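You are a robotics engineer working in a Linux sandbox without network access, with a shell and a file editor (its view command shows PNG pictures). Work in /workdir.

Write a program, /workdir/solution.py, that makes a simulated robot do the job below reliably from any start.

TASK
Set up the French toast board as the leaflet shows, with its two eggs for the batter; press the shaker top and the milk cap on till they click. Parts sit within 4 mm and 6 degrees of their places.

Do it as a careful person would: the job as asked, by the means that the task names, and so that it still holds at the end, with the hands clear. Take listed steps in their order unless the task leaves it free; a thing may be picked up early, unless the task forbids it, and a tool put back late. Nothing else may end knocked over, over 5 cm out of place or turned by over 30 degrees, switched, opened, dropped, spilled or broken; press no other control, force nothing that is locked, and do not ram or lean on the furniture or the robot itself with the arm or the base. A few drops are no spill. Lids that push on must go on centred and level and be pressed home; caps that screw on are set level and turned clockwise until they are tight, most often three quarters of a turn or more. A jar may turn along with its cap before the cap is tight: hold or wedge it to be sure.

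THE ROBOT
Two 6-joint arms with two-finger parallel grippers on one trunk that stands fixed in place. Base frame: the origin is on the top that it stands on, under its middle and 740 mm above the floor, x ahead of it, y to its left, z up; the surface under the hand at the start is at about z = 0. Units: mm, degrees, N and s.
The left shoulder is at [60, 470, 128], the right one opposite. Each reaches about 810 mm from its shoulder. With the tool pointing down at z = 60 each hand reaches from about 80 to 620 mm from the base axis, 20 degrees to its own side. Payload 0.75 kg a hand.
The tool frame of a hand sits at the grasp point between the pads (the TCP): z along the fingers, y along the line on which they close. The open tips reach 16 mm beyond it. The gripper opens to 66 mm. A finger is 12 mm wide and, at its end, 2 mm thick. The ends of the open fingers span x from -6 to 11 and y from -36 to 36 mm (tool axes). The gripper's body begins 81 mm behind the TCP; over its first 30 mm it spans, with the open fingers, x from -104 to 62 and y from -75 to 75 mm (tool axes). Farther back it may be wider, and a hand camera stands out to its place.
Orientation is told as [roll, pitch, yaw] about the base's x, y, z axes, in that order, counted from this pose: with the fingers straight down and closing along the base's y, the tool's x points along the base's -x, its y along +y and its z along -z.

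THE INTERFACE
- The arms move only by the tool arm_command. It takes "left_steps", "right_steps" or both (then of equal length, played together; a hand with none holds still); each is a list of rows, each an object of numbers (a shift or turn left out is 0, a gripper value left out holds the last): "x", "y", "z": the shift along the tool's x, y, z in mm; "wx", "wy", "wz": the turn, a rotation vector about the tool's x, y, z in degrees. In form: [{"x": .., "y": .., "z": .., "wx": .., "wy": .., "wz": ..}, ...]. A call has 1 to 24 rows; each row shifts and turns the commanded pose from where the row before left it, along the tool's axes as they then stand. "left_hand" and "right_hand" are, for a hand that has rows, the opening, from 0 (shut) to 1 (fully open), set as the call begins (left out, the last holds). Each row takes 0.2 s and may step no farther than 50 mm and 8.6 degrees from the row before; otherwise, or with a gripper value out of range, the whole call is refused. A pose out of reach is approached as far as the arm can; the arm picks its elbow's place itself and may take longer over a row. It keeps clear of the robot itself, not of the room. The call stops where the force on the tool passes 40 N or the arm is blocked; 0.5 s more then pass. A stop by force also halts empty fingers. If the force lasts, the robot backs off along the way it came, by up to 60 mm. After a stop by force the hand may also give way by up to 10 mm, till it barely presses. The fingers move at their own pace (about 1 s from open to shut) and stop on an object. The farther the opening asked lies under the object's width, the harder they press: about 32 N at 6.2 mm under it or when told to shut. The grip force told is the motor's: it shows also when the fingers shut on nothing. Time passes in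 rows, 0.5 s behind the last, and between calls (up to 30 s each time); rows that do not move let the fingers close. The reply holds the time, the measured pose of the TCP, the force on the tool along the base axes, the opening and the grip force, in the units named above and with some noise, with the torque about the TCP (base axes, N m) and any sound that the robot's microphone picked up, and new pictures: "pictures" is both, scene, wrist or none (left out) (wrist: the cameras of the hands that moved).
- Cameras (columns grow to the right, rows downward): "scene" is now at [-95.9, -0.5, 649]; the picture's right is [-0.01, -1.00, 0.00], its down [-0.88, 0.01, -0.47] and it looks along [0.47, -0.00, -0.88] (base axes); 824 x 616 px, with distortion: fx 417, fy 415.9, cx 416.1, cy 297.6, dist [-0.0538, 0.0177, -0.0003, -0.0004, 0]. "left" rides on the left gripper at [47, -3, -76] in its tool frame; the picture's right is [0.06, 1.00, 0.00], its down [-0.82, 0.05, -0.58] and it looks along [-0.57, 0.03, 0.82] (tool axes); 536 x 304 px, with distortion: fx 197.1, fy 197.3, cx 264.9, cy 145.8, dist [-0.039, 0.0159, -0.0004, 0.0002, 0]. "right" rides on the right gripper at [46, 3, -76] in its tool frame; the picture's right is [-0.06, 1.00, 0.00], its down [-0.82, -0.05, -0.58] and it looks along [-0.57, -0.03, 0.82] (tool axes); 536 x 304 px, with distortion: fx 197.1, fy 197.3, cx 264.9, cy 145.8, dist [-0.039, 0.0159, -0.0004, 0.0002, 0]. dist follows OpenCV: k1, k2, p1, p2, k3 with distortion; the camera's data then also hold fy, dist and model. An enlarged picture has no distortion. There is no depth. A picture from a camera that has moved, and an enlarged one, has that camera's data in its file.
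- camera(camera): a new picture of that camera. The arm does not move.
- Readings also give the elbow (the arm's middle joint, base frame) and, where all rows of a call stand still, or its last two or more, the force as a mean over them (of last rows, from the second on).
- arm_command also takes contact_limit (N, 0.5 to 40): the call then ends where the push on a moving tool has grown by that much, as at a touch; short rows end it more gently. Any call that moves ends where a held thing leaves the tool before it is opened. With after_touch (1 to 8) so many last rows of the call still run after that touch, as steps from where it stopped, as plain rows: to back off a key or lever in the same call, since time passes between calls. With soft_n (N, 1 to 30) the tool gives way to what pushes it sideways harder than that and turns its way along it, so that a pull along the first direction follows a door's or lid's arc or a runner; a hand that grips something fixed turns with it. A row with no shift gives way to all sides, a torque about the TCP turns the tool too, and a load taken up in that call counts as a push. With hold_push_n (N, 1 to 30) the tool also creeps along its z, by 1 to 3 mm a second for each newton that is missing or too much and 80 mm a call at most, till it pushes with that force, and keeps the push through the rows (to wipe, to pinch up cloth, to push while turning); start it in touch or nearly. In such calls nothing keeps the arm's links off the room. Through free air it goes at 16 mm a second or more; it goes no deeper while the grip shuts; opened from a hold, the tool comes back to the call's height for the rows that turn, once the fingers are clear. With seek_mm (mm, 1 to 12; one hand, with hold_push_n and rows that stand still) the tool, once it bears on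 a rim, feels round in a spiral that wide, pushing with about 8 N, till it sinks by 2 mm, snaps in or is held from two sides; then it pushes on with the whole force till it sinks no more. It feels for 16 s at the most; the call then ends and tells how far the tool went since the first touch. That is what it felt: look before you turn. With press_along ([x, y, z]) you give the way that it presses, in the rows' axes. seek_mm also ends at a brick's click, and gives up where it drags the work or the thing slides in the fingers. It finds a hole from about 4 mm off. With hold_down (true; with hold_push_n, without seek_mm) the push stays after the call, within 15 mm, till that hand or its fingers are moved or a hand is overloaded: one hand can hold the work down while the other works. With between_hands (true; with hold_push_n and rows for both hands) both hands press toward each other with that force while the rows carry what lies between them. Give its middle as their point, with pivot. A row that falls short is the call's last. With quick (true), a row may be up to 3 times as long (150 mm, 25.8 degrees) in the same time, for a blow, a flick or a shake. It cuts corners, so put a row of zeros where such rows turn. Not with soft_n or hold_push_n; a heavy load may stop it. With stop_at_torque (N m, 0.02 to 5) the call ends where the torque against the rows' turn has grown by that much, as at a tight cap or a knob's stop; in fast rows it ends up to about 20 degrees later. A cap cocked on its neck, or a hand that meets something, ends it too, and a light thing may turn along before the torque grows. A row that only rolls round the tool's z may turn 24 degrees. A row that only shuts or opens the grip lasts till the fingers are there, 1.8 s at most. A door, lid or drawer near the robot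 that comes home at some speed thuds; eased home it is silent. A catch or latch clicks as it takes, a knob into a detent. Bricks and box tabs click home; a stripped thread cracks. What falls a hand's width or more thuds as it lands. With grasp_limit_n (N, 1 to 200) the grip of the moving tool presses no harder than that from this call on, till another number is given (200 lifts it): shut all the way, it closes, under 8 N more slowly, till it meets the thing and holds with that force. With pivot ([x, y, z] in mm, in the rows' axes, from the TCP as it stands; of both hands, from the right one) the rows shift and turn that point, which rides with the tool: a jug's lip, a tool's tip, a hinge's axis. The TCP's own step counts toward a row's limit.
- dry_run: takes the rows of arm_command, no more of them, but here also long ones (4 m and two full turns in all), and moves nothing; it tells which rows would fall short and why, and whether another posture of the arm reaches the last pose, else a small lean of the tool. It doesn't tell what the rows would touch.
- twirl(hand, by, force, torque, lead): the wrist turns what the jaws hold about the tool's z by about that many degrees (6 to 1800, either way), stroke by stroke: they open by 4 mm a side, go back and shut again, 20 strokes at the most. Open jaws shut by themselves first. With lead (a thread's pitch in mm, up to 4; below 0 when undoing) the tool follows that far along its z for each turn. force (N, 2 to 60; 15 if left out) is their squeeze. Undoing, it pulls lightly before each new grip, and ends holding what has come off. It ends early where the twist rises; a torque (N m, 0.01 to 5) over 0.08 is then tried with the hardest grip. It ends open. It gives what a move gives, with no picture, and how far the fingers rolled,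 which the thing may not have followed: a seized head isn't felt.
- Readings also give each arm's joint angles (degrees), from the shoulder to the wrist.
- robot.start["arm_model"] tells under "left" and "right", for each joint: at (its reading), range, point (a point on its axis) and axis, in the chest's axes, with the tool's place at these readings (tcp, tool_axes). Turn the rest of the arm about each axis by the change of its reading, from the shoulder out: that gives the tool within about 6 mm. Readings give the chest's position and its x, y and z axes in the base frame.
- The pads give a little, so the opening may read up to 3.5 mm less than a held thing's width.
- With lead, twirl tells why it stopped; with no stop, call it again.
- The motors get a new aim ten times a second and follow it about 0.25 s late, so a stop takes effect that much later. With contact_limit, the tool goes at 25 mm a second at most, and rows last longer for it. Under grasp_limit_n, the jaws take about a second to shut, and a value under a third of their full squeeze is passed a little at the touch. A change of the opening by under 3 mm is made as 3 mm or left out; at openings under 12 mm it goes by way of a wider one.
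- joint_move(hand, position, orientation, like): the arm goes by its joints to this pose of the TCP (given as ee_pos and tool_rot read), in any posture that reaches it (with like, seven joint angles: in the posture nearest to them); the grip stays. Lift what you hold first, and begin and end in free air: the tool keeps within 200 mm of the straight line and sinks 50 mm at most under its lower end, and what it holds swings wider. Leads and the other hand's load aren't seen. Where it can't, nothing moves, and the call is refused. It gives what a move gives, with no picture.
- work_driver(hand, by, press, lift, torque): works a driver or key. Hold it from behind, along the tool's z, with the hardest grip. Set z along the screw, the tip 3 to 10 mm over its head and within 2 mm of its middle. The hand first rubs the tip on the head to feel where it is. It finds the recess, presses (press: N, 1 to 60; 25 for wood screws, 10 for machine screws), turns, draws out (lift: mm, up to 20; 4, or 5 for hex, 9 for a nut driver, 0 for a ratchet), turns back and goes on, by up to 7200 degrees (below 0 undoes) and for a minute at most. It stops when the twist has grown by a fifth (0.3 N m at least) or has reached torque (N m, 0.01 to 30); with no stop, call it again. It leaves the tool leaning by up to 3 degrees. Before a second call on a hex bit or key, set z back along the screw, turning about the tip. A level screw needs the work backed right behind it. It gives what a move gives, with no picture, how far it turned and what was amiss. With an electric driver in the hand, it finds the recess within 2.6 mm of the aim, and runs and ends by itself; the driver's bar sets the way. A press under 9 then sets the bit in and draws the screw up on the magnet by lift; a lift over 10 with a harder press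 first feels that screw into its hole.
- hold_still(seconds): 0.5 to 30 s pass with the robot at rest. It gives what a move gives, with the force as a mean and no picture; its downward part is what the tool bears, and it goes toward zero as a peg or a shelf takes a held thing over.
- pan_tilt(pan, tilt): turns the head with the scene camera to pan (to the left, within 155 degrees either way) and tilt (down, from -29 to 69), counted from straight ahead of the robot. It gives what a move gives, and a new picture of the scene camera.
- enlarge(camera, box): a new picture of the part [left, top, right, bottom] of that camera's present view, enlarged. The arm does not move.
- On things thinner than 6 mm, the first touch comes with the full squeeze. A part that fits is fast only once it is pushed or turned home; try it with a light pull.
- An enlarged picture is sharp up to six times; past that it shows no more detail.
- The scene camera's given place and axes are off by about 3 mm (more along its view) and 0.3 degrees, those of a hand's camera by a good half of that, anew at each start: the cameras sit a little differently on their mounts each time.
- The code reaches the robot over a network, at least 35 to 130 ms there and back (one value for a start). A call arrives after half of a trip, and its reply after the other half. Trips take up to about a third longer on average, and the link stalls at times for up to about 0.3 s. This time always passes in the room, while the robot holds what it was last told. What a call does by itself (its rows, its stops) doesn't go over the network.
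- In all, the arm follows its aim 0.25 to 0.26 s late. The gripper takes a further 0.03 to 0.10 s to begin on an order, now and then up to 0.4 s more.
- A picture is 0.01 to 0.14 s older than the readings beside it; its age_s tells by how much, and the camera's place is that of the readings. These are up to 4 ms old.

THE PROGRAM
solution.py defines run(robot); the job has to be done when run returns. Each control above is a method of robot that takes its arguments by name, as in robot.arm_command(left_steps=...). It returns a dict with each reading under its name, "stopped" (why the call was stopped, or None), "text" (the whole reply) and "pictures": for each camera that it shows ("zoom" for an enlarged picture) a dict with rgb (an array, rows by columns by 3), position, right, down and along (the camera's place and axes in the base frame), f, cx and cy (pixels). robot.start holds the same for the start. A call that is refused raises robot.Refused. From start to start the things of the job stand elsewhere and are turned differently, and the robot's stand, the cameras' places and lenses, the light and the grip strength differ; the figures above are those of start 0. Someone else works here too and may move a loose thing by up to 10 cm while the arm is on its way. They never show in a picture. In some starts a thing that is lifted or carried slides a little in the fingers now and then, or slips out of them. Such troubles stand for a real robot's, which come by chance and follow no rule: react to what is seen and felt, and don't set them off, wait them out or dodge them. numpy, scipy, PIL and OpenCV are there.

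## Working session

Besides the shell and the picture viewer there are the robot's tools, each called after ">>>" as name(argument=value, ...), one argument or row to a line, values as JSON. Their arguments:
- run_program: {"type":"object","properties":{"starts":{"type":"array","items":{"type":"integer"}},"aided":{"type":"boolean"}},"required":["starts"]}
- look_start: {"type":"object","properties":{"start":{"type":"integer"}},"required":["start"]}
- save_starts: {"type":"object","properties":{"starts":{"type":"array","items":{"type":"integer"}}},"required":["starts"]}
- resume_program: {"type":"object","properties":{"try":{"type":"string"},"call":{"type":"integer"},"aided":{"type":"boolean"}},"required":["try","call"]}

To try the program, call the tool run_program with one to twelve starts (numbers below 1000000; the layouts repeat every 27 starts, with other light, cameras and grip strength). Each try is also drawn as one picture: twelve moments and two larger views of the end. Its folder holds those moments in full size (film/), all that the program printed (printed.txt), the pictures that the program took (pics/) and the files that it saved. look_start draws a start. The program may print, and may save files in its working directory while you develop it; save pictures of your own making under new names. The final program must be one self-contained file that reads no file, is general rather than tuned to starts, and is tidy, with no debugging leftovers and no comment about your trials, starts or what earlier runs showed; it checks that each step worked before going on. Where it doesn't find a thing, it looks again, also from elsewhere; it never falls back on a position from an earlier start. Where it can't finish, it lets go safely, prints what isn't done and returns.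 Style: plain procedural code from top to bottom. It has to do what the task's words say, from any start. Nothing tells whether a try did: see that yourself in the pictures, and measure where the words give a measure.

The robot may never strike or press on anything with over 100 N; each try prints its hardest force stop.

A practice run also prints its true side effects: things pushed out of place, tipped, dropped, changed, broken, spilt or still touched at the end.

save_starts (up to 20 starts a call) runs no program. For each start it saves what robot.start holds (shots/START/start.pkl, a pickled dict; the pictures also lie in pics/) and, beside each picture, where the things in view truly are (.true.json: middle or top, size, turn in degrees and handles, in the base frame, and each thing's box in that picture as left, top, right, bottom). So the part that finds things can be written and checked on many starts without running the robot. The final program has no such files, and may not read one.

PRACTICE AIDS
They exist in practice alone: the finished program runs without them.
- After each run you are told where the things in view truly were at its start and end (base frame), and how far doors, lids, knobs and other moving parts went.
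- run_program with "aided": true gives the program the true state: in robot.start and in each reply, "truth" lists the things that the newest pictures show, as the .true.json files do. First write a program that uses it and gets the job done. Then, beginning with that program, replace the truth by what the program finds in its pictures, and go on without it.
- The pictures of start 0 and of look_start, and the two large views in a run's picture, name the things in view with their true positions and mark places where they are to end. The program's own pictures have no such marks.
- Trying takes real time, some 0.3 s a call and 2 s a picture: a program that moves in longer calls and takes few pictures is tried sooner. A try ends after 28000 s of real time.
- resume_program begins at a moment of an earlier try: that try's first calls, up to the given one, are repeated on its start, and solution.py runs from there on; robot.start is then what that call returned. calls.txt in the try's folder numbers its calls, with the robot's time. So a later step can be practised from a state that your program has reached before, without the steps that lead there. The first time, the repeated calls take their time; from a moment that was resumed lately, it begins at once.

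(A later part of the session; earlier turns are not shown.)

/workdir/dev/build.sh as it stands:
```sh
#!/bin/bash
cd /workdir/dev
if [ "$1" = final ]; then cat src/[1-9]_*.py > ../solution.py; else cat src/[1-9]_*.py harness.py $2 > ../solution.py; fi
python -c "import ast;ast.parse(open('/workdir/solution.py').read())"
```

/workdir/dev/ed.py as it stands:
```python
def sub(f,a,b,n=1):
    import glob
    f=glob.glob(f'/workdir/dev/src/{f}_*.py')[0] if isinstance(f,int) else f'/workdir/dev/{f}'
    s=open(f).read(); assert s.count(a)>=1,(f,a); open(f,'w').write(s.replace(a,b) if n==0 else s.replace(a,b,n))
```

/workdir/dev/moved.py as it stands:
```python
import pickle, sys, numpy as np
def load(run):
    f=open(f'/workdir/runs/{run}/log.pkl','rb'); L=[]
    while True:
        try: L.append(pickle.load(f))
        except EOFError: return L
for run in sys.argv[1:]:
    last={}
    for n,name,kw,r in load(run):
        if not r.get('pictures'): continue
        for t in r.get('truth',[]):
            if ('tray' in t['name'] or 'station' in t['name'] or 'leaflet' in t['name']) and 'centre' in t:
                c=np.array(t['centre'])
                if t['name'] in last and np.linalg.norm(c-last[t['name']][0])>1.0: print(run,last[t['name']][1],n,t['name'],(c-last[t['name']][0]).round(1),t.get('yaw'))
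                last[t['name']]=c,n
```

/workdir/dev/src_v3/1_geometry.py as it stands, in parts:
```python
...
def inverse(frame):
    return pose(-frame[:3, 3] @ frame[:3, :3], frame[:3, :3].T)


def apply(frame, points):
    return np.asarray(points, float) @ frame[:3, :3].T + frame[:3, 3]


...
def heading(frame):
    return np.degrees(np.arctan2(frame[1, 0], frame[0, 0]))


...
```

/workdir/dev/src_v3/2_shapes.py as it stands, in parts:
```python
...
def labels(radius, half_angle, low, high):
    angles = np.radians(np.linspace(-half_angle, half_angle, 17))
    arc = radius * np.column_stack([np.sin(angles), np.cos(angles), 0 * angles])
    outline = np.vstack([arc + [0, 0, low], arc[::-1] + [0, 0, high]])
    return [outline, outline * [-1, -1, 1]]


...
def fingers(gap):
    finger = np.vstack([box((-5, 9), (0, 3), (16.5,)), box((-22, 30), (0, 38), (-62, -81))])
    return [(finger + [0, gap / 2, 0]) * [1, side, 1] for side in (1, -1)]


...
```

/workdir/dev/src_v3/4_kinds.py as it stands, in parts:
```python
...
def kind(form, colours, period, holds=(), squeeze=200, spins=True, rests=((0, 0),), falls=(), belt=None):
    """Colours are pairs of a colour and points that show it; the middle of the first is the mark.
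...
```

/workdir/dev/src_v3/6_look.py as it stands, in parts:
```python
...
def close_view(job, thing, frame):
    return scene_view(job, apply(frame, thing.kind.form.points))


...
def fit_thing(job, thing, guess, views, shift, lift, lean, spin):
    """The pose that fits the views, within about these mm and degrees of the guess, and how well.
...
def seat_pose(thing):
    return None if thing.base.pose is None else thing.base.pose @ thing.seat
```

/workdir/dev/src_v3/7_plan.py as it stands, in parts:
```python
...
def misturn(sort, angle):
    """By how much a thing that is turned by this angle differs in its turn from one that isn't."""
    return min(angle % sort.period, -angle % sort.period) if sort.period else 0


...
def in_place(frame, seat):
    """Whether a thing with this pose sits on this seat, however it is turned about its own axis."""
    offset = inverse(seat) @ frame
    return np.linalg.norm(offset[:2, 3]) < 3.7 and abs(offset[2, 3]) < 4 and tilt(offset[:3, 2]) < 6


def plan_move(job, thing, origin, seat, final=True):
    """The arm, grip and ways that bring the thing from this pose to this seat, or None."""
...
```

```bash
cd /workdir/dev; cat > e.py <<'EOF'
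from ed import sub
sub(8,'''    spin = 3 if thing.kind.period else 0.01
''','''    spin = thing.kind.play
''')
sub(8,'''fit_thing(job, thing, guess, views, 6, 9, 10, 3 * spin)''','''fit_thing(job, thing, guess, views, 6, 9, 10, 3 * spin)''')
sub(8,'''    fit = fit_thing(job, thing, thing.pose, [close_view(job, thing, thing.pose), *thing.glimpses], 2.5, 2.5, 2.5, 3)
''','''    views = [close_view(job, thing, thing.pose), *thing.glimpses]
    fit = fit_thing(job, thing, thing.pose, views, 2.5, 2.5, 2.5, thing.kind.play)
''')
sub(4,'''rests=((0, 0),), falls=(), belt=None):''','''rests=((0, 0),), falls=(), belt=None, play=3):''')
sub(4,'''    The belt of a bottle runs round it through its labels."""''','''    The belt of a bottle runs round it through its labels. Play is how far it may spin in the fingers."""''')
sub(4,'''falls=falls, belt=belt,
''','''falls=falls, belt=belt, play=play if period else 0.01,
''')
sub(4,'''                 rests=((90, 6.7), (90, 0))),''','''                 rests=((90, 6.7), (90, 0)), play=8),''')
sub(8,'''    if part.pose is None or seat_pose(part) is None:
        return False
    wrong = misturn(part.kind, heading(inverse(seat_pose(part)) @ part.pose))
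    return in_place(part.pose, seat_pose(part)) and (wrong < 5 or part.kind.spins and part.attempts > 4)
''','''    """Whether the part is in its place. One that fits there at any turn is trued up a few times at most."""
    if part.pose is None or seat_pose(part) is None or not in_place(part.pose, seat_pose(part)):
        return False
    offset = inverse(seat_pose(part)) @ part.pose
    true = misturn(part.kind, heading(offset)) < 5 and np.linalg.norm(apply(offset, part.kind.middle)[:2]) < 3.7
    return true or part.kind.spins and part.twists > 3
''')
sub(8,'''    plan = plan_move(job, thing, thing.pose, seat)
    if plan is None and in_place''','''    plan = plan_move(job, thing, thing.pose, seat)
    thing.twists += in_place(thing.pose, seat)
    if plan is None and in_place''')
sub(8,'''clicked=False, attempts=0, failures=[]))''','''clicked=False,
                                    attempts=0, twists=0, failures=[]))''')
sub(8,'todo[0].attempts == 8','todo[0].attempts == 12')
EOF
python e.py; ./build.sh dev; : > resume_extra.txt
```

```text
(no output)
```

>>> run_program(
  starts=[101,110,112,113,115,116,120,123,124,126],
  aided=true,
)

```text
start 101: the program ran to its end; ended at 890 s after 733 calls; force stops 0; side effects: none; picture: runs/029_start101/film.png
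truly, at the start (base frame, mm): station board middle [310.0, -93.0, 36.0], turned 0.0 degrees; dipping tub middle [473.0, 302.0, 42.0], turned -89.0 degrees; dipping tub middle [494.0, -431.0, 42.0], turned -98.0 degrees; white egg middle [360.0, 346.0, 32.0], turned -89.0 degrees; white egg middle [361.0, 256.0, 32.0], turned -89.0 degrees; small milk bottle middle [386.0, -347.0, 59.0], turned -98.0 degrees; square cinnamon shaker middle [376.0, -421.0, 44.0], turned -98.0 degrees; vanilla bottle middle [367.0, -488.0, 49.0], turned -98.0 degrees; beating fork middle [281.0, 300.0, 18.0], turned -179.0 degrees; milk bottle cap middle [173.0, -332.0, 6.0], turned 2.0 degrees; shaker top middle [79.0, -336.0, 8.0], turned 46.0 degrees; french toast board leaflet middle [630.0, -60.0, 133.0], turned -90.0 degrees; egg tray middle [385.0, 301.0, 8.0], turned -89.0 degrees; milk and spice tray middle [406.0, -419.0, 6.0], turned -98.0 degrees
truly, at the end (base frame, mm): station board middle [310.0, -93.0, 36.0], turned 0.0 degrees; dipping tub middle [406.0, -48.0, 54.0], turned -180.0 degrees; dipping tub middle [216.0, -48.0, 54.0], turned 0.0 degrees; white egg middle [145.0, -162.0, 44.0], turned -104.0 degrees; white egg middle [211.0, -162.0, 44.0], turned -106.0 degrees; small milk bottle middle [288.0, -161.0, 71.0], turned 0.0 degrees; square cinnamon shaker middle [365.0, -161.0, 56.0], turned 0.0 degrees; vanilla bottle middle [428.0, -161.0, 61.0], turned 0.0 degrees; beating fork middle [483.0, -162.0, 118.0], turned 0.0 degrees; milk bottle cap middle [288.0, -161.0, 123.0], turned 32.0 degrees; shaker top middle [365.0, -161.0, 91.0], turned -118.0 degrees; yellow napkin middle [136.0, 699.0, 24.0], its own corners [[103.0, 729.0, 1.0], [124.0,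 581.0, 5.0], [165.0, 725.0, 59.0], [144.0, 823.0, -11.0]], 22% lying open; milk and spice tray middle [406.0, -419.0, 6.0], turned -98.0 degrees; egg tray middle [385.0, 301.0, 8.0], turned -89.0 degrees
Setback: the shaker is not where it was
Setback: there is no way to bring the fork to its place
The board is set up.

start 110: the program ran to its end; ended at 912 s after 782 calls; force stops 0; side effects: none; picture: runs/029_start110/film.png
truly, at the start (base frame, mm): station board middle [273.0, -65.0, 36.0], turned 172.0 degrees; dipping tub middle [457.0, 303.0, 42.0], turned -92.0 degrees; dipping tub middle [460.0, -440.0, 42.0], turned -95.0 degrees; white egg middle [346.0, 353.0, 32.0], turned -92.0 degrees; white egg middle [342.0, 263.0, 32.0], turned -92.0 degrees; small milk bottle middle [348.0, -363.0, 59.0], turned -95.0 degrees; square cinnamon shaker middle [342.0, -436.0, 44.0], turned -95.0 degrees; vanilla bottle middle [337.0, -504.0, 49.0], turned -95.0 degrees; beating fork middle [265.0, 311.0, 18.0], turned 178.0 degrees; milk bottle cap middle [116.0, -321.0, 6.0], turned 61.0 degrees; shaker top middle [280.0, -440.0, 12.0], turned 73.0 degrees; milk and spice tray middle [373.0, -433.0, 6.0], turned -95.0 degrees; french toast board leaflet middle [631.0, -81.0, 133.0], turned -88.0 degrees; egg tray middle [369.0, 307.0, 8.0], turned -92.0 degrees
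truly, at the end (base frame, mm): station board middle [273.0, -65.0, 36.0], turned 172.0 degrees; dipping tub middle [174.0, -98.0, 54.0], turned 174.0 degrees; dipping tub middle [362.0, -122.0, 54.0], turned -6.0 degrees; white egg middle [446.0, -19.0, 44.0], turned -84.0 degrees; white egg middle [381.0, -11.0, 44.0], turned -160.0 degrees; small milk bottle middle [304.0, -1.0, 71.0], turned -7.0 degrees; square cinnamon shaker middle [228.0, 10.0, 56.0], turned -7.0 degrees; vanilla bottle middle [164.0, 18.0, 61.0], turned -8.0 degrees; beating fork middle [110.0, 25.0, 118.0], turned -7.0 degrees; milk bottle cap middle [304.0, -1.0, 123.0], turned 129.0 degrees; shaker top middle [228.0, 10.0, 91.0], turned 111.0 degrees; yellow napkin middle [136.0, 699.0, 24.0], its own corners [[103.0, 729.0, 1.0], [124.0, 581.0, 5.0], [165.0, 725.0, 59.0], [144.0, 823.0, -11.0]], 22% lying open; milk and spice tray middle [373.0, -433.0, 6.0], turned -95.0 degrees; egg tray middle [369.0, 307.0, 8.0], turned -92.0 degrees
Setback: the left hand has lost its hold
Setback: the left hand has lost its hold
The board is set up.

start 112: the program ran to its end; ended at 1405 s after 1109 calls; force stops 0; side effects: none; picture: runs/029_start112/film.png
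truly, at the start (base frame, mm): station board middle [292.0, 91.0, 36.0], turned -9.0 degrees; dipping tub middle [456.0, 439.0, 42.0], turned -98.0 degrees; dipping tub middle [503.0, -273.0, 42.0], turned -96.0 degrees; white egg middle [350.0, 500.0, 32.0], turned -98.0 degrees; white egg middle [337.0, 411.0, 32.0], turned -98.0 degrees; small milk bottle middle [392.0, -194.0, 59.0], turned -96.0 degrees; square cinnamon shaker middle [385.0, -268.0, 44.0], turned -96.0 degrees; vanilla bottle middle [378.0, -335.0, 49.0], turned -96.0 degrees; beating fork middle [266.0, 467.0, 18.0], turned 172.0 degrees; milk bottle cap middle [142.0, -165.0, 6.0], turned -35.0 degrees; shaker top middle [113.0, -253.0, 8.0], turned -142.0 degrees; milk and spice tray middle [415.0, -265.0, 6.0], turned -96.0 degrees; french toast board leaflet middle [630.0, 90.0, 133.0], turned -90.0 degrees; egg tray middle [369.0, 452.0, 8.0], turned -98.0 degrees
truly, at the end (base frame, mm): station board middle [298.0, 88.0, 36.0], turned -9.0 degrees; dipping tub middle [211.0, 148.0, 54.0], turned 172.0 degrees; dipping tub middle [399.0, 118.0, 54.0], turned 171.0 degrees; white egg middle [125.0, 47.0, 44.0], turned 177.0 degrees; white egg middle [188.0, 36.0, 44.0], turned -167.0 degrees; small milk bottle middle [266.0, 24.0, 71.0], turned -10.0 degrees; square cinnamon shaker middle [341.0, 13.0, 56.0], turned -99.0 degrees; vanilla bottle middle [404.0, 2.0, 61.0], turned -10.0 degrees; beating fork middle [420.0, -34.0, 37.0], turned 152.0 degrees; milk bottle cap middle [266.0, 24.0, 123.0], turned -59.0 degrees; shaker top middle [341.0, 13.0, 91.0], turned 164.0 degrees; egg tray middle [368.0, 452.0, 8.0], turned -98.0 degrees; milk and spice tray middle [415.0, -265.0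, 6.0], turned -96.0 degrees
Setback: the fork is not where it was
Setback: there is no way to bring the fork to its place
Setback: there is no way to bring the fork to its place
Setback: there is no way to bring the fork to its place
Setback: there is no way to bring the fork to its place
Setback: there is no way to bring the fork to its place
Not done: fork

start 113: the program ran to its end; ended at 839 s after 702 calls; force stops 0; side effects: none; picture: runs/029_start113/film.png
truly, at the start (base frame, mm): station board middle [270.0, 11.0, 36.0], turned 178.0 degrees; dipping tub middle [463.0, 347.0, 42.0], turned -106.0 degrees; dipping tub middle [490.0, -382.0, 42.0], turned -92.0 degrees; white egg middle [367.0, 421.0, 32.0], turned -106.0 degrees; white egg middle [342.0, 335.0, 32.0], turned -106.0 degrees; small milk bottle middle [375.0, -310.0, 59.0], turned -92.0 degrees; square cinnamon shaker middle [372.0, -384.0, 44.0], turned -92.0 degrees; vanilla bottle middle [369.0, -451.0, 49.0], turned -92.0 degrees; beating fork middle [279.0, 400.0, 18.0], turned 164.0 degrees; milk bottle cap middle [171.0, -360.0, 6.0], turned -26.0 degrees; shaker top middle [73.0, -334.0, 8.0], turned -40.0 degrees; milk and spice tray middle [402.0, -379.0, 6.0], turned -92.0 degrees; egg tray middle [378.0, 371.0, 8.0], turned -106.0 degrees; french toast board leaflet middle [631.0, -16.0, 133.0], turned -91.0 degrees
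truly, at the end (base frame, mm): station board middle [270.0, 11.0, 36.0], turned 178.0 degrees; dipping tub middle [173.0, -30.0, 54.0], turned 179.0 degrees; dipping tub middle [364.0, -37.0, 54.0], turned -2.0 degrees; white egg middle [437.0, 74.0, 44.0], turned -139.0 degrees; white egg middle [372.0, 76.0, 44.0], turned -138.0 degrees; small milk bottle middle [295.0, 78.0, 71.0], turned -3.0 degrees; square cinnamon shaker middle [218.0, 80.0, 56.0], turned -2.0 degrees; vanilla bottle middle [155.0, 84.0, 61.0], turned -2.0 degrees; beating fork middle [101.0, 86.0, 118.0], turned -2.0 degrees; milk bottle cap middle [295.0, 78.0, 123.0], turned 108.0 degrees; shaker top middle [218.0, 80.0, 91.0], turned 78.0 degrees; milk and spice tray middle [402.0, -379.0, 6.0], turned -92.0 degrees; egg tray middle [378.0, 371.0, 8.0], turned -106.0 degrees
The board is set up.

start 115: the program ran to its end; ended at 833 s after 747 calls; force stops 0; side effects: none; picture: runs/029_start115/film.png
truly, at the start (base frame, mm): station board middle [282.0, 6.0, 36.0], turned -4.0 degrees; dipping tub middle [471.0, 355.0, 42.0], turned -87.0 degrees; dipping tub middle [459.0, -376.0, 42.0], turned -92.0 degrees; white egg middle [355.0, 394.0, 32.0], turned -87.0 degrees; white egg middle [360.0, 304.0, 32.0], turned -87.0 degrees; small milk bottle middle [343.0, -305.0, 59.0], turned -92.0 degrees; square cinnamon shaker middle [341.0, -379.0, 44.0], turned -92.0 degrees; vanilla bottle middle [339.0, -447.0, 49.0], turned -92.0 degrees; beating fork middle [279.0, 344.0, 18.0], turned -177.0 degrees; milk bottle cap middle [268.0, -346.0, 10.0], turned 164.0 degrees; shaker top middle [157.0, -293.0, 8.0], turned -158.0 degrees; milk and spice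 tray middle [371.0, -373.0, 6.0], turned -92.0 degrees; french toast board leaflet middle [628.0, -2.0, 133.0], turned -88.0 degrees; egg tray middle [383.0, 350.0, 8.0], turned -87.0 degrees
truly, at the end (base frame, mm): station board middle [282.0, 6.0, 36.0], turned -4.0 degrees; dipping tub middle [380.0, 44.0, 54.0], turned 177.0 degrees; dipping tub middle [190.0, 58.0, 54.0], turned -3.0 degrees; white egg middle [113.0, -53.0, 44.0], turned 179.0 degrees; white egg middle [178.0, -56.0, 44.0], turned -151.0 degrees; small milk bottle middle [256.0, -61.0, 71.0], turned -5.0 degrees; square cinnamon shaker middle [331.0, -65.0, 56.0], turned -94.0 degrees; vanilla bottle middle [395.0, -69.0, 61.0], turned -5.0 degrees; beating fork middle [448.0, -73.0, 118.0], turned 176.0 degrees; milk bottle cap middle [256.0, -61.0, 123.0], turned 174.0 degrees; shaker top middle [331.0, -65.0, 91.0], turned 168.0 degrees; yellow napkin middle [136.0, 749.0, 24.0], its own corners [[103.0, 779.0, 1.0], [124.0, 631.0, 5.0], [165.0, 775.0, 59.0], [144.0, 873.0, -11.0]], 22% lying open; milk and spice tray middle [371.0, -373.0, 6.0], turned -92.0 degrees; egg tray middle [383.0, 350.0, 8.0], turned -87.0 degrees
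Setback: the fork is not where it was
The board is set up.

start 116: the program ran to its end; ended at 874 s after 729 calls; force stops 0; side effects: none; picture: runs/029_start116/film.png
truly, at the start (base frame, mm): station board middle [282.0, -141.0, 36.0], turned -179.0 degrees; dipping tub middle [479.0, 312.0, 42.0], turned -89.0 degrees; dipping tub middle [458.0, -433.0, 42.0], turned -96.0 degrees; white egg middle [365.0, 355.0, 32.0], turned -89.0 degrees; white egg middle [367.0, 265.0, 32.0], turned -89.0 degrees; small milk bottle middle [347.0, -353.0, 59.0], turned -96.0 degrees; square cinnamon shaker middle [340.0, -427.0, 44.0], turned -96.0 degrees; vanilla bottle middle [333.0, -494.0, 49.0], turned -96.0 degrees; beating fork middle [287.0, 308.0, 18.0], turned -179.0 degrees; milk bottle cap middle [109.0, -331.0, 6.0], turned 154.0 degrees; shaker top middle [255.0, -452.0, 12.0], turned -96.0 degrees; milk and spice tray middle [370.0, -424.0, 6.0], turned -96.0 degrees; french toast board leaflet middle [634.0, -71.0, 133.0], turned -88.0 degrees; egg tray middle [391.0, 310.0, 8.0], turned -89.0 degrees
truly, at the end (base frame, mm): station board middle [282.0, -141.0, 36.0], turned -179.0 degrees; dipping tub middle [188.0, -188.0, 54.0], turned -179.0 degrees; dipping tub middle [378.0, -185.0, 54.0], turned 0.0 degrees; white egg middle [445.0, -72.0, 44.0], turned -73.0 degrees; white egg middle [381.0, -72.0, 44.0], turned -132.0 degrees; small milk bottle middle [304.0, -73.0, 71.0], turned 1.0 degrees; square cinnamon shaker middle [228.0, -74.0, 56.0], turned 0.0 degrees; vanilla bottle middle [164.0, -74.0, 61.0], turned 1.0 degrees; beating fork middle [109.0, -75.0, 118.0], turned -178.0 degrees; milk bottle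 cap middle [304.0, -73.0, 123.0], turned -140.0 degrees; shaker top middle [228.0, -74.0, 91.0], turned -42.0 degrees; yellow napkin middle [136.0, 699.0, 24.0], its own corners [[103.0, 729.0, 1.0], [124.0, 581.0, 5.0], [165.0, 725.0, 59.0], [144.0, 823.0, -11.0]], 22% lying open; milk and spice tray middle [370.0, -424.0, 6.0], turned -96.0 degrees; egg tray middle [390.0, 310.0, 8.0], turned -89.0 degrees
Setback: the fork is not where it was
The board is set up.

start 120: the program ran to its end; ended at 796 s after 683 calls; force stops 0; side effects: none; picture: runs/029_start120/film.png
truly, at the start (base frame, mm): station board middle [288.0, 56.0, 36.0], turned -155.0 degrees; dipping tub middle [431.0, 408.0, 42.0], turned -98.0 degrees; dipping tub middle [484.0, -306.0, 42.0], turned -84.0 degrees; white egg middle [326.0, 468.0, 32.0], turned -98.0 degrees; white egg middle [313.0, 379.0, 32.0], turned -98.0 degrees; small milk bottle middle [359.0, -251.0, 59.0], turned -84.0 degrees; square cinnamon shaker middle [367.0, -324.0, 44.0], turned -84.0 degrees; vanilla bottle middle [375.0, -392.0, 49.0], turned -84.0 degrees; beating fork middle [241.0, 435.0, 18.0], turned 172.0 degrees; milk bottle cap middle [91.0, -309.0, 6.0], turned -87.0 degrees; shaker top middle [119.0, -224.0, 8.0], turned -6.0 degrees; milk and spice tray middle [396.0, -315.0, 6.0], turned -84.0 degrees; egg tray middle [344.0, 420.0, 8.0], turned -98.0 degrees; french toast board leaflet middle [632.0, 81.0, 133.0], turned -89.0 degrees
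truly, at the end (base frame, mm): station board middle [288.0, 56.0, 36.0], turned -155.0 degrees; dipping tub middle [392.0, 55.0, 54.0], turned -154.0 degrees; dipping tub middle [220.0, -24.0, 54.0], turned 25.0 degrees; white egg middle [409.0, 187.0, 44.0], turned -149.0 degrees; white egg middle [350.0, 160.0, 44.0], turned -134.0 degrees; small milk bottle middle [279.0, 126.0, 71.0], turned 25.0 degrees; square cinnamon shaker middle [210.0, 94.0, 56.0], turned -65.0 degrees; vanilla bottle middle [152.0, 68.0, 61.0], turned 23.0 degrees; beating fork middle [103.0, 47.0, 118.0], turned -155.0 degrees; milk bottle cap middle [279.0, 126.0, 123.0], turned 13.0 degrees; shaker top middle [210.0, 94.0, 91.0], turned 34.0 degrees; egg tray middle [346.0, 420.0, 8.0], turned -98.0 degrees; milk and spice tray middle [396.0, -315.0, 6.0], turned -84.0 degrees
The board is set up.

start 123: the program ran to its end; ended at 827 s after 693 calls; force stops 0; side effects: none; picture: runs/029_start123/film.png
truly, at the start (base frame, mm): station board middle [287.0, -89.0, 36.0], turned -158.0 degrees; dipping tub middle [457.0, 338.0, 42.0], turned -81.0 degrees; dipping tub middle [469.0, -406.0, 42.0], turned -93.0 degrees; white egg middle [339.0, 365.0, 32.0], turned -81.0 degrees; white egg middle [352.0, 276.0, 32.0], turned -81.0 degrees; small milk bottle middle [354.0, -332.0, 59.0], turned -93.0 degrees; square cinnamon shaker middle [351.0, -406.0, 44.0], turned -93.0 degrees; vanilla bottle middle [348.0, -474.0, 49.0], turned -93.0 degrees; beating fork middle [267.0, 309.0, 18.0], turned -171.0 degrees; milk bottle cap middle [186.0, -327.0, 6.0], turned -12.0 degrees; shaker top middle [287.0, -339.0, 12.0], turned -94.0 degrees; french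 toast board leaflet middle [630.0, -60.0, 133.0], turned -90.0 degrees; milk and spice tray middle [381.0, -402.0, 6.0], turned -93.0 degrees; egg tray middle [370.0, 325.0, 8.0], turned -81.0 degrees
truly, at the end (base frame, mm): station board middle [287.0, -89.0, 36.0], turned -158.0 degrees; dipping tub middle [392.0, -96.0, 54.0], turned -159.0 degrees; dipping tub middle [216.0, -167.0, 54.0], turned 22.0 degrees; white egg middle [355.0, 11.0, 44.0], turned -133.0 degrees; white egg middle [414.0, 35.0, 44.0], turned -89.0 degrees; small milk bottle middle [283.0, -18.0, 71.0], turned 22.0 degrees; square cinnamon shaker middle [212.0, -46.0, 56.0], turned -68.0 degrees; vanilla bottle middle [152.0, -70.0, 61.0], turned 22.0 degrees; beating fork middle [103.0, -89.0, 118.0], turned -158.0 degrees; milk bottle cap middle [283.0, -18.0, 123.0], turned -20.0 degrees; shaker top middle [212.0, -46.0, 91.0], turned -42.0 degrees; yellow napkin middle [136.0, 699.0, 24.0], its own corners [[103.0, 729.0, 1.0], [124.0, 581.0, 5.0], [165.0, 725.0, 59.0], [144.0, 823.0, -11.0]], 22% lying open; milk and spice tray middle [381.0, -402.0, 6.0], turned -93.0 degrees; egg tray middle [370.0, 325.0, 8.0], turned -81.0 degrees
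The board is set up.

start 124: the program ran to its end; ended at 784 s after 715 calls; force stops 0; side effects: none; picture: runs/029_start124/film.png
truly, at the start (base frame, mm): station board middle [284.0, 84.0, 36.0], turned -15.0 degrees; dipping tub middle [441.0, 453.0, 42.0], turned -99.0 degrees; dipping tub middle [453.0, -245.0, 42.0], turned -90.0 degrees; white egg middle [336.0, 515.0, 32.0], turned -99.0 degrees; white egg middle [322.0, 426.0, 32.0], turned -99.0 degrees; small milk bottle middle [335.0, -177.0, 59.0], turned -90.0 degrees; square cinnamon shaker middle [335.0, -251.0, 44.0], turned -90.0 degrees; vanilla bottle middle [335.0, -319.0, 49.0], turned -90.0 degrees; beating fork middle [251.0, 482.0, 18.0], turned 171.0 degrees; milk bottle cap middle [110.0, -278.0, 6.0], turned -152.0 degrees; shaker top middle [240.0, -171.0, 12.0], turned -165.0 degrees; milk and spice tray middle [365.0, -245.0, 6.0], turned -90.0 degrees; french toast board leaflet middle [636.0, 105.0, 133.0], turned -90.0 degrees; egg tray middle [354.0, 466.0, 8.0], turned -99.0 degrees
truly, at the end (base frame, mm): station board middle [284.0, 84.0, 36.0], turned -15.0 degrees; dipping tub middle [205.0, 153.0, 54.0], turned 162.0 degrees; dipping tub middle [388.0, 102.0, 54.0], turned -16.0 degrees; white egg middle [107.0, 63.0, 44.0], turned 171.0 degrees; white egg middle [169.0, 45.0, 44.0], turned -175.0 degrees; small milk bottle middle [244.0, 25.0, 71.0], turned -16.0 degrees; square cinnamon shaker middle [318.0, 5.0, 56.0], turned -105.0 degrees; vanilla bottle middle [380.0, -12.0, 61.0], turned -15.0 degrees; beating fork middle [430.0, -28.0, 118.0], turned 164.0 degrees; milk bottle cap middle [244.0, 25.0, 123.0], turned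 169.0 degrees; shaker top middle [318.0, 5.0, 91.0], turned -135.0 degrees; egg tray middle [354.0, 466.0, 8.0], turned -99.0 degrees; yellow napkin middle [136.0, 849.0, 24.0], its own corners [[103.0, 879.0, 1.0], [124.0, 731.0, 5.0], [165.0, 875.0, 59.0], [144.0, 973.0, -11.0]], 22% lying open; milk and spice tray middle [365.0, -245.0, 6.0], turned -90.0 degrees
Setback: the right arm was stopped: stopped in row 6 (right hand): the force on the tool changed by as much as was asked; the commanded pose now lies on the row's line, as far along as the tool got
The board is set up.

start 126: the program ran to its end; ended at 804 s after 738 calls; force stops 0; side effects: none; picture: runs/029_start126/film.png
truly, at the start (base frame, mm): station board middle [217.0, 86.0, 36.0], turned 96.0 degrees; dipping tub middle [417.0, 479.0, 42.0], turned -86.0 degrees; dipping tub middle [443.0, -271.0, 42.0], turned -84.0 degrees; white egg middle [301.0, 515.0, 32.0], turned -86.0 degrees; white egg middle [308.0, 426.0, 32.0], turned -86.0 degrees; small milk bottle middle [318.0, -216.0, 59.0], turned -84.0 degrees; square cinnamon shaker middle [326.0, -290.0, 44.0], turned -84.0 degrees; vanilla bottle middle [333.0, -358.0, 49.0], turned -84.0 degrees; beating fork middle [226.0, 464.0, 18.0], turned -176.0 degrees; milk bottle cap middle [134.0, -314.0, 6.0], turned -117.0 degrees; shaker top middle [91.0, -187.0, 8.0], turned -54.0 degrees; french toast board leaflet middle [585.0, 79.0, 133.0], turned -89.0 degrees; egg tray middle [329.0, 472.0, 8.0], turned -86.0 degrees; milk and spice tray middle [355.0, -281.0, 6.0], turned -84.0 degrees
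truly, at the end (base frame, mm): station board middle [217.0, 86.0, 36.0], turned 96.0 degrees; dipping tub middle [163.0, 176.0, 54.0], turned -84.0 degrees; dipping tub middle [183.0, -12.0, 54.0], turned -83.0 degrees; white egg middle [303.0, -71.0, 44.0], turned 177.0 degrees; white egg middle [296.0, -5.0, 44.0], turned -125.0 degrees; small milk bottle middle [288.0, 72.0, 71.0], turned -85.0 degrees; square cinnamon shaker middle [279.0, 148.0, 56.0], turned -84.0 degrees; vanilla bottle middle [271.0, 211.0, 61.0], turned -83.0 degrees; beating fork middle [267.0, 264.0, 118.0], turned -84.0 degrees; milk bottle cap middle [288.0, 72.0, 123.0], turned -20.0 degrees; shaker top middle [279.0, 148.0, 91.0], turned -32.0 degrees; egg tray middle [329.0, 472.0, 8.0], turned -86.0 degrees; milk and spice tray middle [355.0, -281.0, 6.0], turned -84.0 degrees; yellow napkin middle [86.0, 849.0, 24.0], its own corners [[53.0, 879.0, 1.0], [74.0, 731.0, 5.0], [115.0, 875.0, 59.0], [94.0, 973.0, -11.0]], 22% lying open
The board is set up.
```

```bash
cd /workdir/dev; python final.py 029; python moved.py 029_start112 029_start120 029_start124| head; grep -nE "PLAN fork|PRINT|SEAT fork|SOUND" ../runs/029_start112/debug.txt | cut -c1-150 | tail -24
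```

```text
029_start101 calls 733 worst 1.4mm yaw 0 tilt 0 []
029_start110 calls 782 worst 2.3mm yaw 2 tilt 0 []
029_start112 calls 1109 worst 93.5mm yaw 19 tilt 90 ['fork e93.5 y19 t90']
029_start113 calls 702 worst 1.3mm yaw 1 tilt 0 []
029_start115 calls 747 worst 2.7mm yaw 1 tilt 0 []
029_start116 calls 729 worst 2.0mm yaw 1 tilt 0 []
029_start120 calls 683 worst 2.2mm yaw 2 tilt 0 []
029_start123 calls 693 worst 1.8mm yaw 1 tilt 0 []
029_start124 calls 715 worst 3.2mm yaw 3 tilt 0 ['fork e3.2 y1 t0']
029_start126 calls 738 worst 1.6mm yaw 1 tilt 0 []
029_start112 650 662 station board [ 6. -3.  0.] -9.0
029_start120 603 640 egg tray [2. 0. 0.] -98.0
319:[388] SOUND snap F [-2.3, 2.0, 19.9] [1.6, 1.1, 0.2]
440:[532] SOUND snap F [-0.2, 0.1, 21.6] [1.5, -0.3, 0.0]
488:[593] PLAN fork left gap 36.6 tilt 39 q [ 31.  -6. 153. -50.  54. -20.] -> [ 35.  49.  54.  53.  73. -86.] 1.6s total 1070s pics 166
492:[599] PRINT Setback: the fork is not where it was
499:[610] PLAN fork None 1.1s total 1093s pics 173
500:[610] PRINT Setback: there is no way to bring the fork to its place
504:[616] PLAN fork left gap 36.6 tilt 53 q [ 34.  10. 143. -46.  70. 152.] -> [ 38.  49.  46.  37.  77. 106.] 2.3s total 1157s pics 177
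609:[705] SEAT fork [ -6.4  49.6   9.5  76.7  71.9 -94.1] False False
613:[710] PLAN fork None 0.5s total 1353s pics 231
614:[710] PRINT Setback: there is no way to bring the fork to its place
817:[916] PLAN fork None 0.6s total 1815s pics 382
818:[916] PRINT Setback: there is no way to bring the fork to its place
954:[1047] PLAN fork None 0.5s total 2118s pics 481
955:[1047] PRINT Setback: there is no way to bring the fork to its place
1007:[1082] SEAT fork [ -6.3  49.6   9.4  76.7  71.8 -94.3] False False
1011:[1087] PLAN fork None 0.5s total 2239s pics 518
1012:[1087] PRINT Setback: there is no way to bring the fork to its place
1046:[1109] PRINT Not done: fork
```

```bash
cd /workdir/dev; sed -n 484,612p ../runs/029_start112/debug.txt | sed 's/  */ /g; s/\[ /[/g' | grep -v "fit search" | cut -c1-175 | head -100
```

```text
[585] cal right share 0.83 n 299 d [0.5 -0.2 -0.9 -0.1 -0.1 0. ] off [-1.1 -0.1 -0.3 4.1 0.4 -1. ]
[588] fit measure vanilla 2 share 0.77/0.83 n 211 d [-0.4 -0.1 0. -0.1 -0.1 -0.8] [401.6 9.2 16.8] yaw 171.1 tilt 0.4 | e-t [1.5 3.5 0.3] yaw -10.0 tilt 0 z 16.0
[591] SURVEY boa 0.84 tra 0.87 tra 0.83 tub 0.96 tub 0.96 egg 0.96 egg 0.96 mil 0.87 cap 0.93 sha 0.67 top 0.89 van 0.63 for 0.83 tra 0.87 tra 0.83
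[591] SEAT vanilla [0.4 -1. 0.8 -0.3 0.5 179.5] True False
[593] PLAN fork left gap 36.6 tilt 39 q [31. -6. 153. -50. 54. -20.] -> [35. 49. 54. 53. 73. -86.] 1.6s total 1070s pics 166
[594] fingers (36.6,) gap 37.1 force 0.0
[598] cal left share 0.81 n 86 d [0.1 -0. -0.1 -0. -0.1 0.1] off [-0.1 0.3 -0.2 0.5 0.4 -7.2]
[599] fit spot fork 2 share 0.62/0.54 n 382 d [2.2 3.4 -4.5 0.1 0.1 0.1] [281.3 562. 13.6] yaw -8.8 tilt 90.1 | e-t [4.7 7.8 -4.6] yaw 172.0 tilt 90 z 9.0
[599] PRINT Setback: the fork is not where it was
[600] fingers (36.6,) gap 37.1 force 0.0
[601] go 6 miss [1.1 1.6 0.5 0.2 0.1 -0.4] z 114.4 F [0.9 0.2 -1.5]
[602] go 3 miss [-0.5 -0.8 -1.6 0.3 0.1 -0.3] z 132.3 F [-0.7 0.5 -2. ]
[604] cal left share 0.89 n 110 d [-0.1 0.4 -0.3 0. -0.1 0.1] off [-0.1 0.3 -0.2 0.6 0.3 -7.2]
[607] fit measure fork 2 share 0.66/0.65 n 525 d [1. 0.2 -1.8 -0.8 1.6 -0.5] [282.6 562.1 11.1] yaw -1.7 tilt 89.1 | e-t [5.2 8. -5.6] yaw 172.0 tilt 90 z 9.0
[610] SURVEY boa 0.84 tra 0.87 tra 0.83 tub 0.96 tub 0.96 egg 0.96 egg 0.97 mil 0.87 cap 0.93 sha 0.67 top 0.90 van 0.64 for 0.82 tra 0.87 tra 0.83
[610] PLAN fork None 1.1s total 1093s pics 173
[610] PRINT Setback: there is no way to bring the fork to its place
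[614] SURVEY boa 0.84 tra 0.87 tra 0.83 tub 0.96 tub 0.96 egg 0.96 egg 0.97 mil 0.87 cap 0.93 sha 0.68 top 0.90 van 0.63 for 0.00 tra 0.87 tra 0.83
[616] PLAN fork left gap 36.6 tilt 53 q [34. 10. 143. -46. 70. 152.] -> [38. 49. 46. 37. 77. 106.] 2.3s total 1157s pics 177
[617] fingers (36.6,) gap 37.1 force 0.1
[621] cal left share 1.00 n 75 d [-0.8 0.5 0.8 0.1 0. 0. ] off [-0.1 0.3 -0.3 0.6 0.3 -7.3]
[622] fit spot fork 2 share 0.67/0.50 n 337 d [1.4 1.7 -2.5 -0.1 -0.2 -0.1] [280.4 560.5 15.5] yaw -7.2 tilt 89.9 | e-t [3.6 6.3 -2.4] yaw 172.0 tilt 90 z 9.0
[623] go 2 miss [-0.3 0.4 0.2 0.1 -0.1 -0. ] z 69.4 F [0.2 -1. 2. ]
[624] go 2 miss [-0.4 1. -0.3 -0. -0.3 0. ] z 65.9 F [1.1 -0.7 1.7]
[626] cal left share 1.00 n 67 d [-0.2 0.1 0.1 0. 0. 0. ] off [-0.1 0.4 -0.3 0.5 0.3 -7.3]
[626] fit spot fork 1 share 0.59/0.59 n 43 d [0.9 -0.1 0.6 -0. 0. -0. ] [281.3 560.4 16.1] yaw -7.2 tilt 89.9 | e-t [4.4 6.2 -1.8] yaw 172.0 tilt 90 z 9.0
[627] go 11 miss [1.3 -1.2 -0.2 -0.1 -0.1 -0. ] z 27.6 F [-0.2 -0.8 2.8]
[629] cal left share 0.74 n 53 d [0.1 -0.1 -0.1 0. -0. 0. ] off [-0.1 0.3 -0.3 0.5 0.2 -7.3]
[629] fit spot fork 1 share 0.36/0.29 n 60 d [-0.5 -0.6 0.8 0. -0. 0.3] [280.6 559.9 16.9] yaw -7.1 tilt 89.9 | e-t [4.2 5.6 -1. ] yaw 172.0 tilt 90 z 9.0
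[631] cal left share 0.92 n 13 d [0. 0. 0.1 0. -0. 0. ] off [-0.1 0.3 -0.3 0.5 0.2 -7.3]
[632] fit spot fork 2 share 0.66/0.64 n 239 d [-1.3 -0.2 0.5 0.2 -0.1 0.1] [279.9 560.3 16.7] yaw -8.7 tilt 90.2 | e-t [3.2 6.1 -1.5] yaw 172.0 tilt 90 z 9.0
[633] go 2 miss [0.2 -0.2 -0.2 0.1 0.1 -0.2] z 25.0 F [0.3 -0.5 1.5]
[634] fingers (0, 200) gap 13.5 force 26.9
[635] go 4 part-goal [-176.7 556.6 7.1 88.5 -17.2 5.8] F [-0.5 0.4 -2.2] gap 13.5
[637] go 38 part-goal [0.3 1.9 52.8 0.2 0.3 0.1] F [-5.2 3.8 -0.1] gap 13.4
[639] cal left share 0.76 n 365 d [-0.1 -0.7 0.1 0. -0. 0. ] off [-0.2 0.4 -0.3 0.6 0.2 -7.3]
[640] fit check_hold fork 2 share 0.57/0.53 n 366 d [0.9 2.3 4.8 0. -0.9 6.1] [456.8 6.8 87.8] yaw 72.7 tilt 0.6 | e-t [2.9 2.6 -0.2] yaw -107.0 tilt 0 z 88.0
[640] fit check_hold fork 2 share 0.62/0.59 n 362 d [1.3 2.3 6.3 -0. -1.5 6.1] [457.7 6.8 89.3] yaw 72.7 tilt 1.1 | e-t [3. 2.6 1.2] yaw -107.0 tilt 0 z 88.0
[640] fit check_hold fork 2 share 0.68/0.65 n 366 d [-0.4 0. -1. -0. 1.1 -0. ] [456.4 6.8 88.3] yaw 72.6 tilt 0.2 | e-t [3.3 2.6 0.3] yaw -107.0 tilt 0 z 88.0
[641] go 5 part-goal [-8.5 4.2 41.1 1.1 3. 0.2] F [0.1 0.6 9.8] gap 13.5
[642] go 2 part-goal [-11.7 5.9 41.1 1.9 3.4 -0.2] F [0. -0.6 12.6] gap 13.7
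[643] go 2 part-goal [-9.6 5.3 40.7 2.1 2.5 -0.3] F [0.1 1.8 11.2] gap 13.3
[644] go 2 part-goal [-6.7 2.9 40.4 1.5 1.7 -0.3] F [0.2 0.3 7.3] gap 13.3
[645] go 2 part-goal [0.1 4.2 38.8 1.5 0.4 0.1] F [0.9 -1. 0.7] gap 13.4
[646] go 2 part-goal [-0.4 4.4 41.1 1.4 0.4 -0. ] F [-0.3 0.2 0.5] gap 13.4
[647] go 2 part-goal [-0.9 1.8 41.5 0.8 0.7 0.5] F [3.3 -3.3 -0.8] gap 13.4
[649] cal left share 0.76 n 397 d [-0.2 -0. -0.1 0.1 0. -0.1] off [-0.2 0.4 -0.3 0.6 0.2 -7.3]
[650] fit check_hold fork 2 share 0.62/0.63 n 365 d [0.3 0.1 -0.1 -0. -0.4 1.6] [455.5 3.9 82.7] yaw 68.5 tilt 0.6 | e-t [1.6 2.6 -1.3] yaw -112.0 tilt 1 z 84.0
[650] fit check_hold fork 2 share 0.66/0.68 n 364 d [0.3 0.1 -0.2 -0. -0.5 1.6] [455.5 3.9 82.6] yaw 68.6 tilt 0.7 | e-t [1.6 2.6 -1.4] yaw -112.0 tilt 1 z 84.0
[650] fit check_hold fork 2 share 0.61/0.61 n 367 d [-0. 0.1 0.6 0. 0.6 0. ] [455. 3.9 83.2] yaw 68.6 tilt 0.2 | e-t [2. 2.6 -0.8] yaw -112.0 tilt 1 z 84.0
[651] go 2 part-goal [-8.3 6.9 40.7 0.9 2.3 0.2] F [1.5 -1.1 10.2] gap 13.4
[652] go 2 part-goal [-7.9 3.4 39.7 0.2 2. -0.3] F [-1.7 4.7 17.9] gap 13.4
[653] go 2 part-goal [-7.2 2.3 39.4 -0.1 1.8 -0.2] F [-2.8 4.2 21. ] gap 13.4
[654] go 2 part-goal [-6.7 1. 39. -0.3 1.6 -0.3] F [-3. 3.6 24.1] gap 13.7
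[655] go 2 part-goal [-5.6 -3.1 37.6 -0.3 0.5 -0.1] F [-0.6 0.8 26.1] gap 14.0
[656] go 2 part-goal [-15.6 1.1 -4. 3.5 3.1 -0.9] F [-1.3 3.1 17. ] gap 14.4
[657] go 2 part-goal [-6. 6.7 -10.7 2.1 1.2 -1.2] F [-3.5 4. 13.5] gap 13.3
[658] go 1 part-goal [-5.4 5.6 -10.7 1.3 0.8 -0.9] F [-11.9 11.7 14.6] gap 13.3
[658] LOWER -10.6
[659] fingers (36.6,) gap 33.5 force 0.1
[660] go 17 miss [-16. 26.2 -60.1 4.7 4. 1.4] z 170.5 F [0.8 0.4 -1.5]
[662] cal left share 0.46 n 603 d [0.6 -0.6 -0.8 0. -0.1 0.1] off [-0.2 0.4 -0.3 0.6 0.2 -7.3]
[665] fit measure fork 2 share 0.26/0.27 n 326 d [-4.6 7.7 -2.5 -6.4 -5.1 17.8] [449.4 11. 17.4] yaw 83.3 tilt 6.6 | e-t [22. 51.9 67.8] yaw 152.0 tilt 90 z 27.0
[669] fit recheck board 1 share 0.79/0.00 n 371 d [5.5 -3.2 -0. -0. -0. -0.4] [300.2 91.7 -0. ] yaw -8.8 tilt 0.0 | e-t [2.2 3.7 -0. ] yaw -9.0 tilt 0 z 0.0
[669] fit recheck board 1 share 0.79/0.00 n 372 d [0. -0. -0. -0. -0. -0.] [300.2 91.7 -0. ] yaw -8.9 tilt 0.0 | e-t [2.2 3.7 -0. ] yaw -9.0 tilt 0 z 0.0
[670] fit recheck tub 1 share 0.80/0.86 n 492 d [5.5 -2.7 -0.2 -0.1 0. 0.2] [212.9 151. 15.1] yaw -8.3 tilt 0.0 | e-t [1.9 3. -0.4] yaw 172.0 tilt 0 z 16.0
[670] fit recheck tub 1 share 0.82/0.89 n 492 d [-0. -0. 0. -0.1 -0. 0. ] [212.9 151. 15.1] yaw -8.3 tilt 0.1 | e-t [1.9 3. -0.4] yaw 172.0 tilt 0 z 16.0
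[671] fit recheck tub 1 share 0.84/0.84 n 438 d [5.5 -4.4 0.4 -0. -0. -0.3] [400.1 120.9 16.1] yaw -7.5 tilt 1.0 | e-t [1.8 3.2 0.6] yaw 171.0 tilt 0 z 16.0
[671] fit recheck tub 1 share 0.85/0.84 n 438 d [0.1 -0. -0. -0. -0. -0. ] [400.2 120.8 16. ] yaw -7.6 tilt 1.0 | e-t [1.9 3.1 0.5] yaw 171.0 tilt 0 z 16.0
[672] fit recheck egg 1 share 1.00/1.00 n 114 d [5.1 -2.2 0.4 -0. -0. 0.2] [125.9 49.1 17.4] yaw -83.2 tilt 0.7 | e-t [1.2 2.2 1.4] yaw 177.0 tilt 0 z 16.0
[672] fit recheck egg 1 share 1.00/1.00 n 114 d [-0. -0. 0. -0. -0. 0.] [125.8 49.1 17.4] yaw -83.2 tilt 0.7 | e-t [1.2 2.2 1.4] yaw 177.0 tilt 0 z 16.0
[673] fit recheck egg 1 share 1.00/1.00 n 100 d [4.8 -2.6 0.6 -0. -0. 0.3] [189.6 39.2 16.8] yaw -68.2 tilt 0.9 | e-t [2. 3.3 0.8] yaw -167.0 tilt 0 z 16.0
[673] fit recheck egg 1 share 1.00/1.00 n 100 d [-0. -0. 0.1 -0. -0. 0.1] [189.6 39.2 16.8] yaw -68.1 tilt 0.9 | e-t [2. 3.3 0.8] yaw -167.0 tilt 0 z 16.0
[674] fit recheck milk 1 share 0.74/0.49 n 194 d [4.9 -3.1 0.1 0. -0. -0.4] [266.7 27.5 17.5] yaw 170.9 tilt 0.4 | e-t [1.1 3.5 1.5] yaw -10.0 tilt 0 z 16.0
[674] fit recheck milk 1 share 0.74/0.50 n 194 d [0. -0. -0.1 0. -0. -0. ] [266.8 27.5 17.4] yaw 170.9 tilt 0.4 | e-t [1.2 3.5 1.4] yaw -10.0 tilt 0 z 16.0
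[675] fit recheck cap 1 share 0.96/0.97 n 195 d [4.5 -3.2 0.6 0. 0. 0. ] [268.2 27.5 117.6] yaw -23.8 tilt 0.1 | e-t [2.3 3.5 0.8] yaw -59.0 tilt 0 z 117.0
[675] fit recheck cap 1 share 0.96/0.97 n 195 d [-0. -0. 0. 0. 0. -0.] [268.2 27.5 117.6] yaw -23.8 tilt 0.1 | e-t [2.2 3.5 0.8] yaw -59.0 tilt 0 z 117.0
[676] fit recheck shaker 1 share 0.62/0.46 n 145 d [4.5 -3.6 0.4 0. -0. -0.5] [342. 16.1 17.7] yaw -9.6 tilt 0.1 | e-t [1. 3.2 1.2] yaw -99.0 tilt 0 z 16.0
[676] fit recheck shaker 1 share 0.62/0.46 n 145 d [0. -0. -0. 0. -0. -0.] [342.1 16.1 17.7] yaw -9.6 tilt 0.1 | e-t [1. 3.2 1.2] yaw -99.0 tilt 0 z 16.0
[677] fit recheck top 1 share 0.90/0.84 n 147 d [4.7 -3.8 0.2 0. 0. 0.2] [343. 16.2 83. ] yaw -53.8 tilt 0.6 | e-t [2. 3.2 0.2] yaw 164.0 tilt 0 z 83.0
[677] fit recheck top 1 share 0.90/0.84 n 146 d [0.1 -0. -0.1 0. 0. 0.1] [343. 16.2 83. ] yaw -53.7 tilt 0.6 | e-t [2.1 3.2 0.2] yaw 164.0 tilt 0 z 83.0
[678] fit recheck vanilla 1 share 0.77/0.83 n 140 d [4.2 -4.3 0.6 0. -0. -0.6] [405.9 5. 17.4] yaw 170.5 tilt 0.3 | e-t [1.8 3.2 0.9] yaw -10.0 tilt 0 z 16.0
[678] fit recheck vanilla 1 share 0.79/0.86 n 140 d [-0. -0. 0. 0. -0. -0.] [405.9 5. 17.4] yaw 170.5 tilt 0.3 | e-t [1.8 3.2 0.9] yaw -10.0 tilt 0 z 16.0
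[679] fit recheck fork 2 share 0.24/0.16 n 457 d [9.6 3.2 -2.4 -1. 1.7 6.6] [468.2 0.3 28. ] yaw -2.2 tilt 2.0 | e-t [50.7 36.1 78.9] yaw 152.0 tilt 90 z 27.0
[680] fit recheck fork 2 share 0.27/0.22 n 483 d [12.4 2.9 -0.7 -0.1 1.6 10.8] [471. 0.7 29.7] yaw 47.0 tilt 1.6 | e-t [53.5 35.1 80.6] yaw 152.0 tilt 90 z 27.0
[680] fit recheck fork 2 share 0.30/0.11 n 500 d [4.8 -6.1 -0. 0.1 1.3 -2.4] [474.9 -5.3 29.7] yaw 89.6 tilt 2.9 | e-t [59.3 28.8 80.5] yaw 152.0 tilt 90 z 27.0
[681] fit recheck fork 2 share 0.36/0.24 n 498 d [12.1 -3.4 -0.9 -0. 1.6 8.4] [470.8 -5.5 29.5] yaw 89.5 tilt 1.6 | e-t [53.2 28.7 80.4] yaw 152.0 tilt 90 z 27.0
[681] fit recheck fork 2 share 0.30/0.14 n 500 d [4.5 -0.2 0.1 -0.1 1.3 0.1] [474.3 -5.7 29.6] yaw 89.6 tilt 2.9 | e-t [58.8 28.6 80.5] yaw 152.0 tilt 90 z 27.0
[682] fit recheck fork 2 share 0.31/0.16 n 505 d [14.8 -4.4 0.1 -0.7 1.8 -36.3] [473.2 -6.4 30.5] yaw 89.8 tilt 1.9 | e-t [56.1 27.7 81.4] yaw 152.0 tilt 90 z 27.0
[682] fit recheck fork 2 share 0.28/0.06 n 499 d [2.1 1. 0.1 -0.1 0.9 -0.2] [474.6 -5.5 30.6] yaw 89.6 tilt 2.9 | e-t [59. 28.7 81.5] yaw 152.0 tilt 90 z 27.0
[690] SURVEY boa 0.31 boa 0.77 tra 0.87 tra 0.83 tub 0.50 tub 0.96 tub 0.53 tub 0.96 egg 0.29 egg 0.97 egg 0.34 egg 0.97 mil 0.30 mil 0.73 cap 0.30 cap 0.91 sha 0.47 sha 0.55 
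[694] fit recheck fork 1 share 0.21/0.09 n 286 d [4.7 3.3 1.1 -0.9 0.3 -0. ] [464.4 0.6 31.4] yaw -8.9 tilt 1.0 | e-t [44.9 36.1 82.4] yaw 152.0 tilt 90 z 27.0
[695] fit recheck fork 1 share 0.20/0.19 n 293 d [11.5 4.1 2.7 0.5 0.9 10.5] [470.7 2.4 33. ] yaw 46.6 tilt 1.0 | e-t [52.1 35.8 84. ] yaw 152.0 tilt 90 z 27.0
[696] fit recheck fork 1 share 0.31/0.12 n 277 d [-0.2 -3.2 -0. -0.1 -0. 8.3] [459.7 -5.3 30.3] yaw 89.5 tilt 0.1 | e-t [39.7 28.9 81.3] yaw 152.0 tilt 90 z 27.0
[696] fit recheck fork 1 share 0.30/0.14 n 277 d [-0.1 -0. -0. 0. -0. 0. ] [459.6 -5.3 30.3] yaw 89.5 tilt 0.1 | e-t [39.6 28.9 81.3] yaw 152.0 tilt 90 z 27.0
[697] fit recheck fork 1 share 0.32/0.18 n 284 d [-0.3 -3.9 -0.1 -0.5 -0. -35.9] [459.4 -6.2 30.3] yaw 90.3 tilt 0.5 | e-t [39.6 28.5 81.3] yaw 152.0 tilt 90 z 27.0
[697] fit recheck fork 1 share 0.35/0.22 n 275 d [0.1 0.2 0. 0.1 0. -0.7] [459.5 -6. 30.3] yaw 89.6 tilt 0.4 | e-t [39.7 28.6 81.3] yaw 152.0 tilt 90 z 27.0
[705] SURVEY boa 0.83 tra 0.87 tra 0.83 tub 0.96 tub 0.96 egg 0.97 egg 0.97 mil 0.86 cap 0.91 sha 0.66 top 0.91 van 0.56 for 0.00 tra 0.87 tra 0.83
[705] SEAT fork [-6.4 49.6 9.5 76.7 71.9 -94.1] False False
[708] cal right share 0.69 n 445 d [-0.2 0.2 0.3 0. -0. 0. ] off [-1.1 -0.1 -0.3 4.1 0.4 -0.9]
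```

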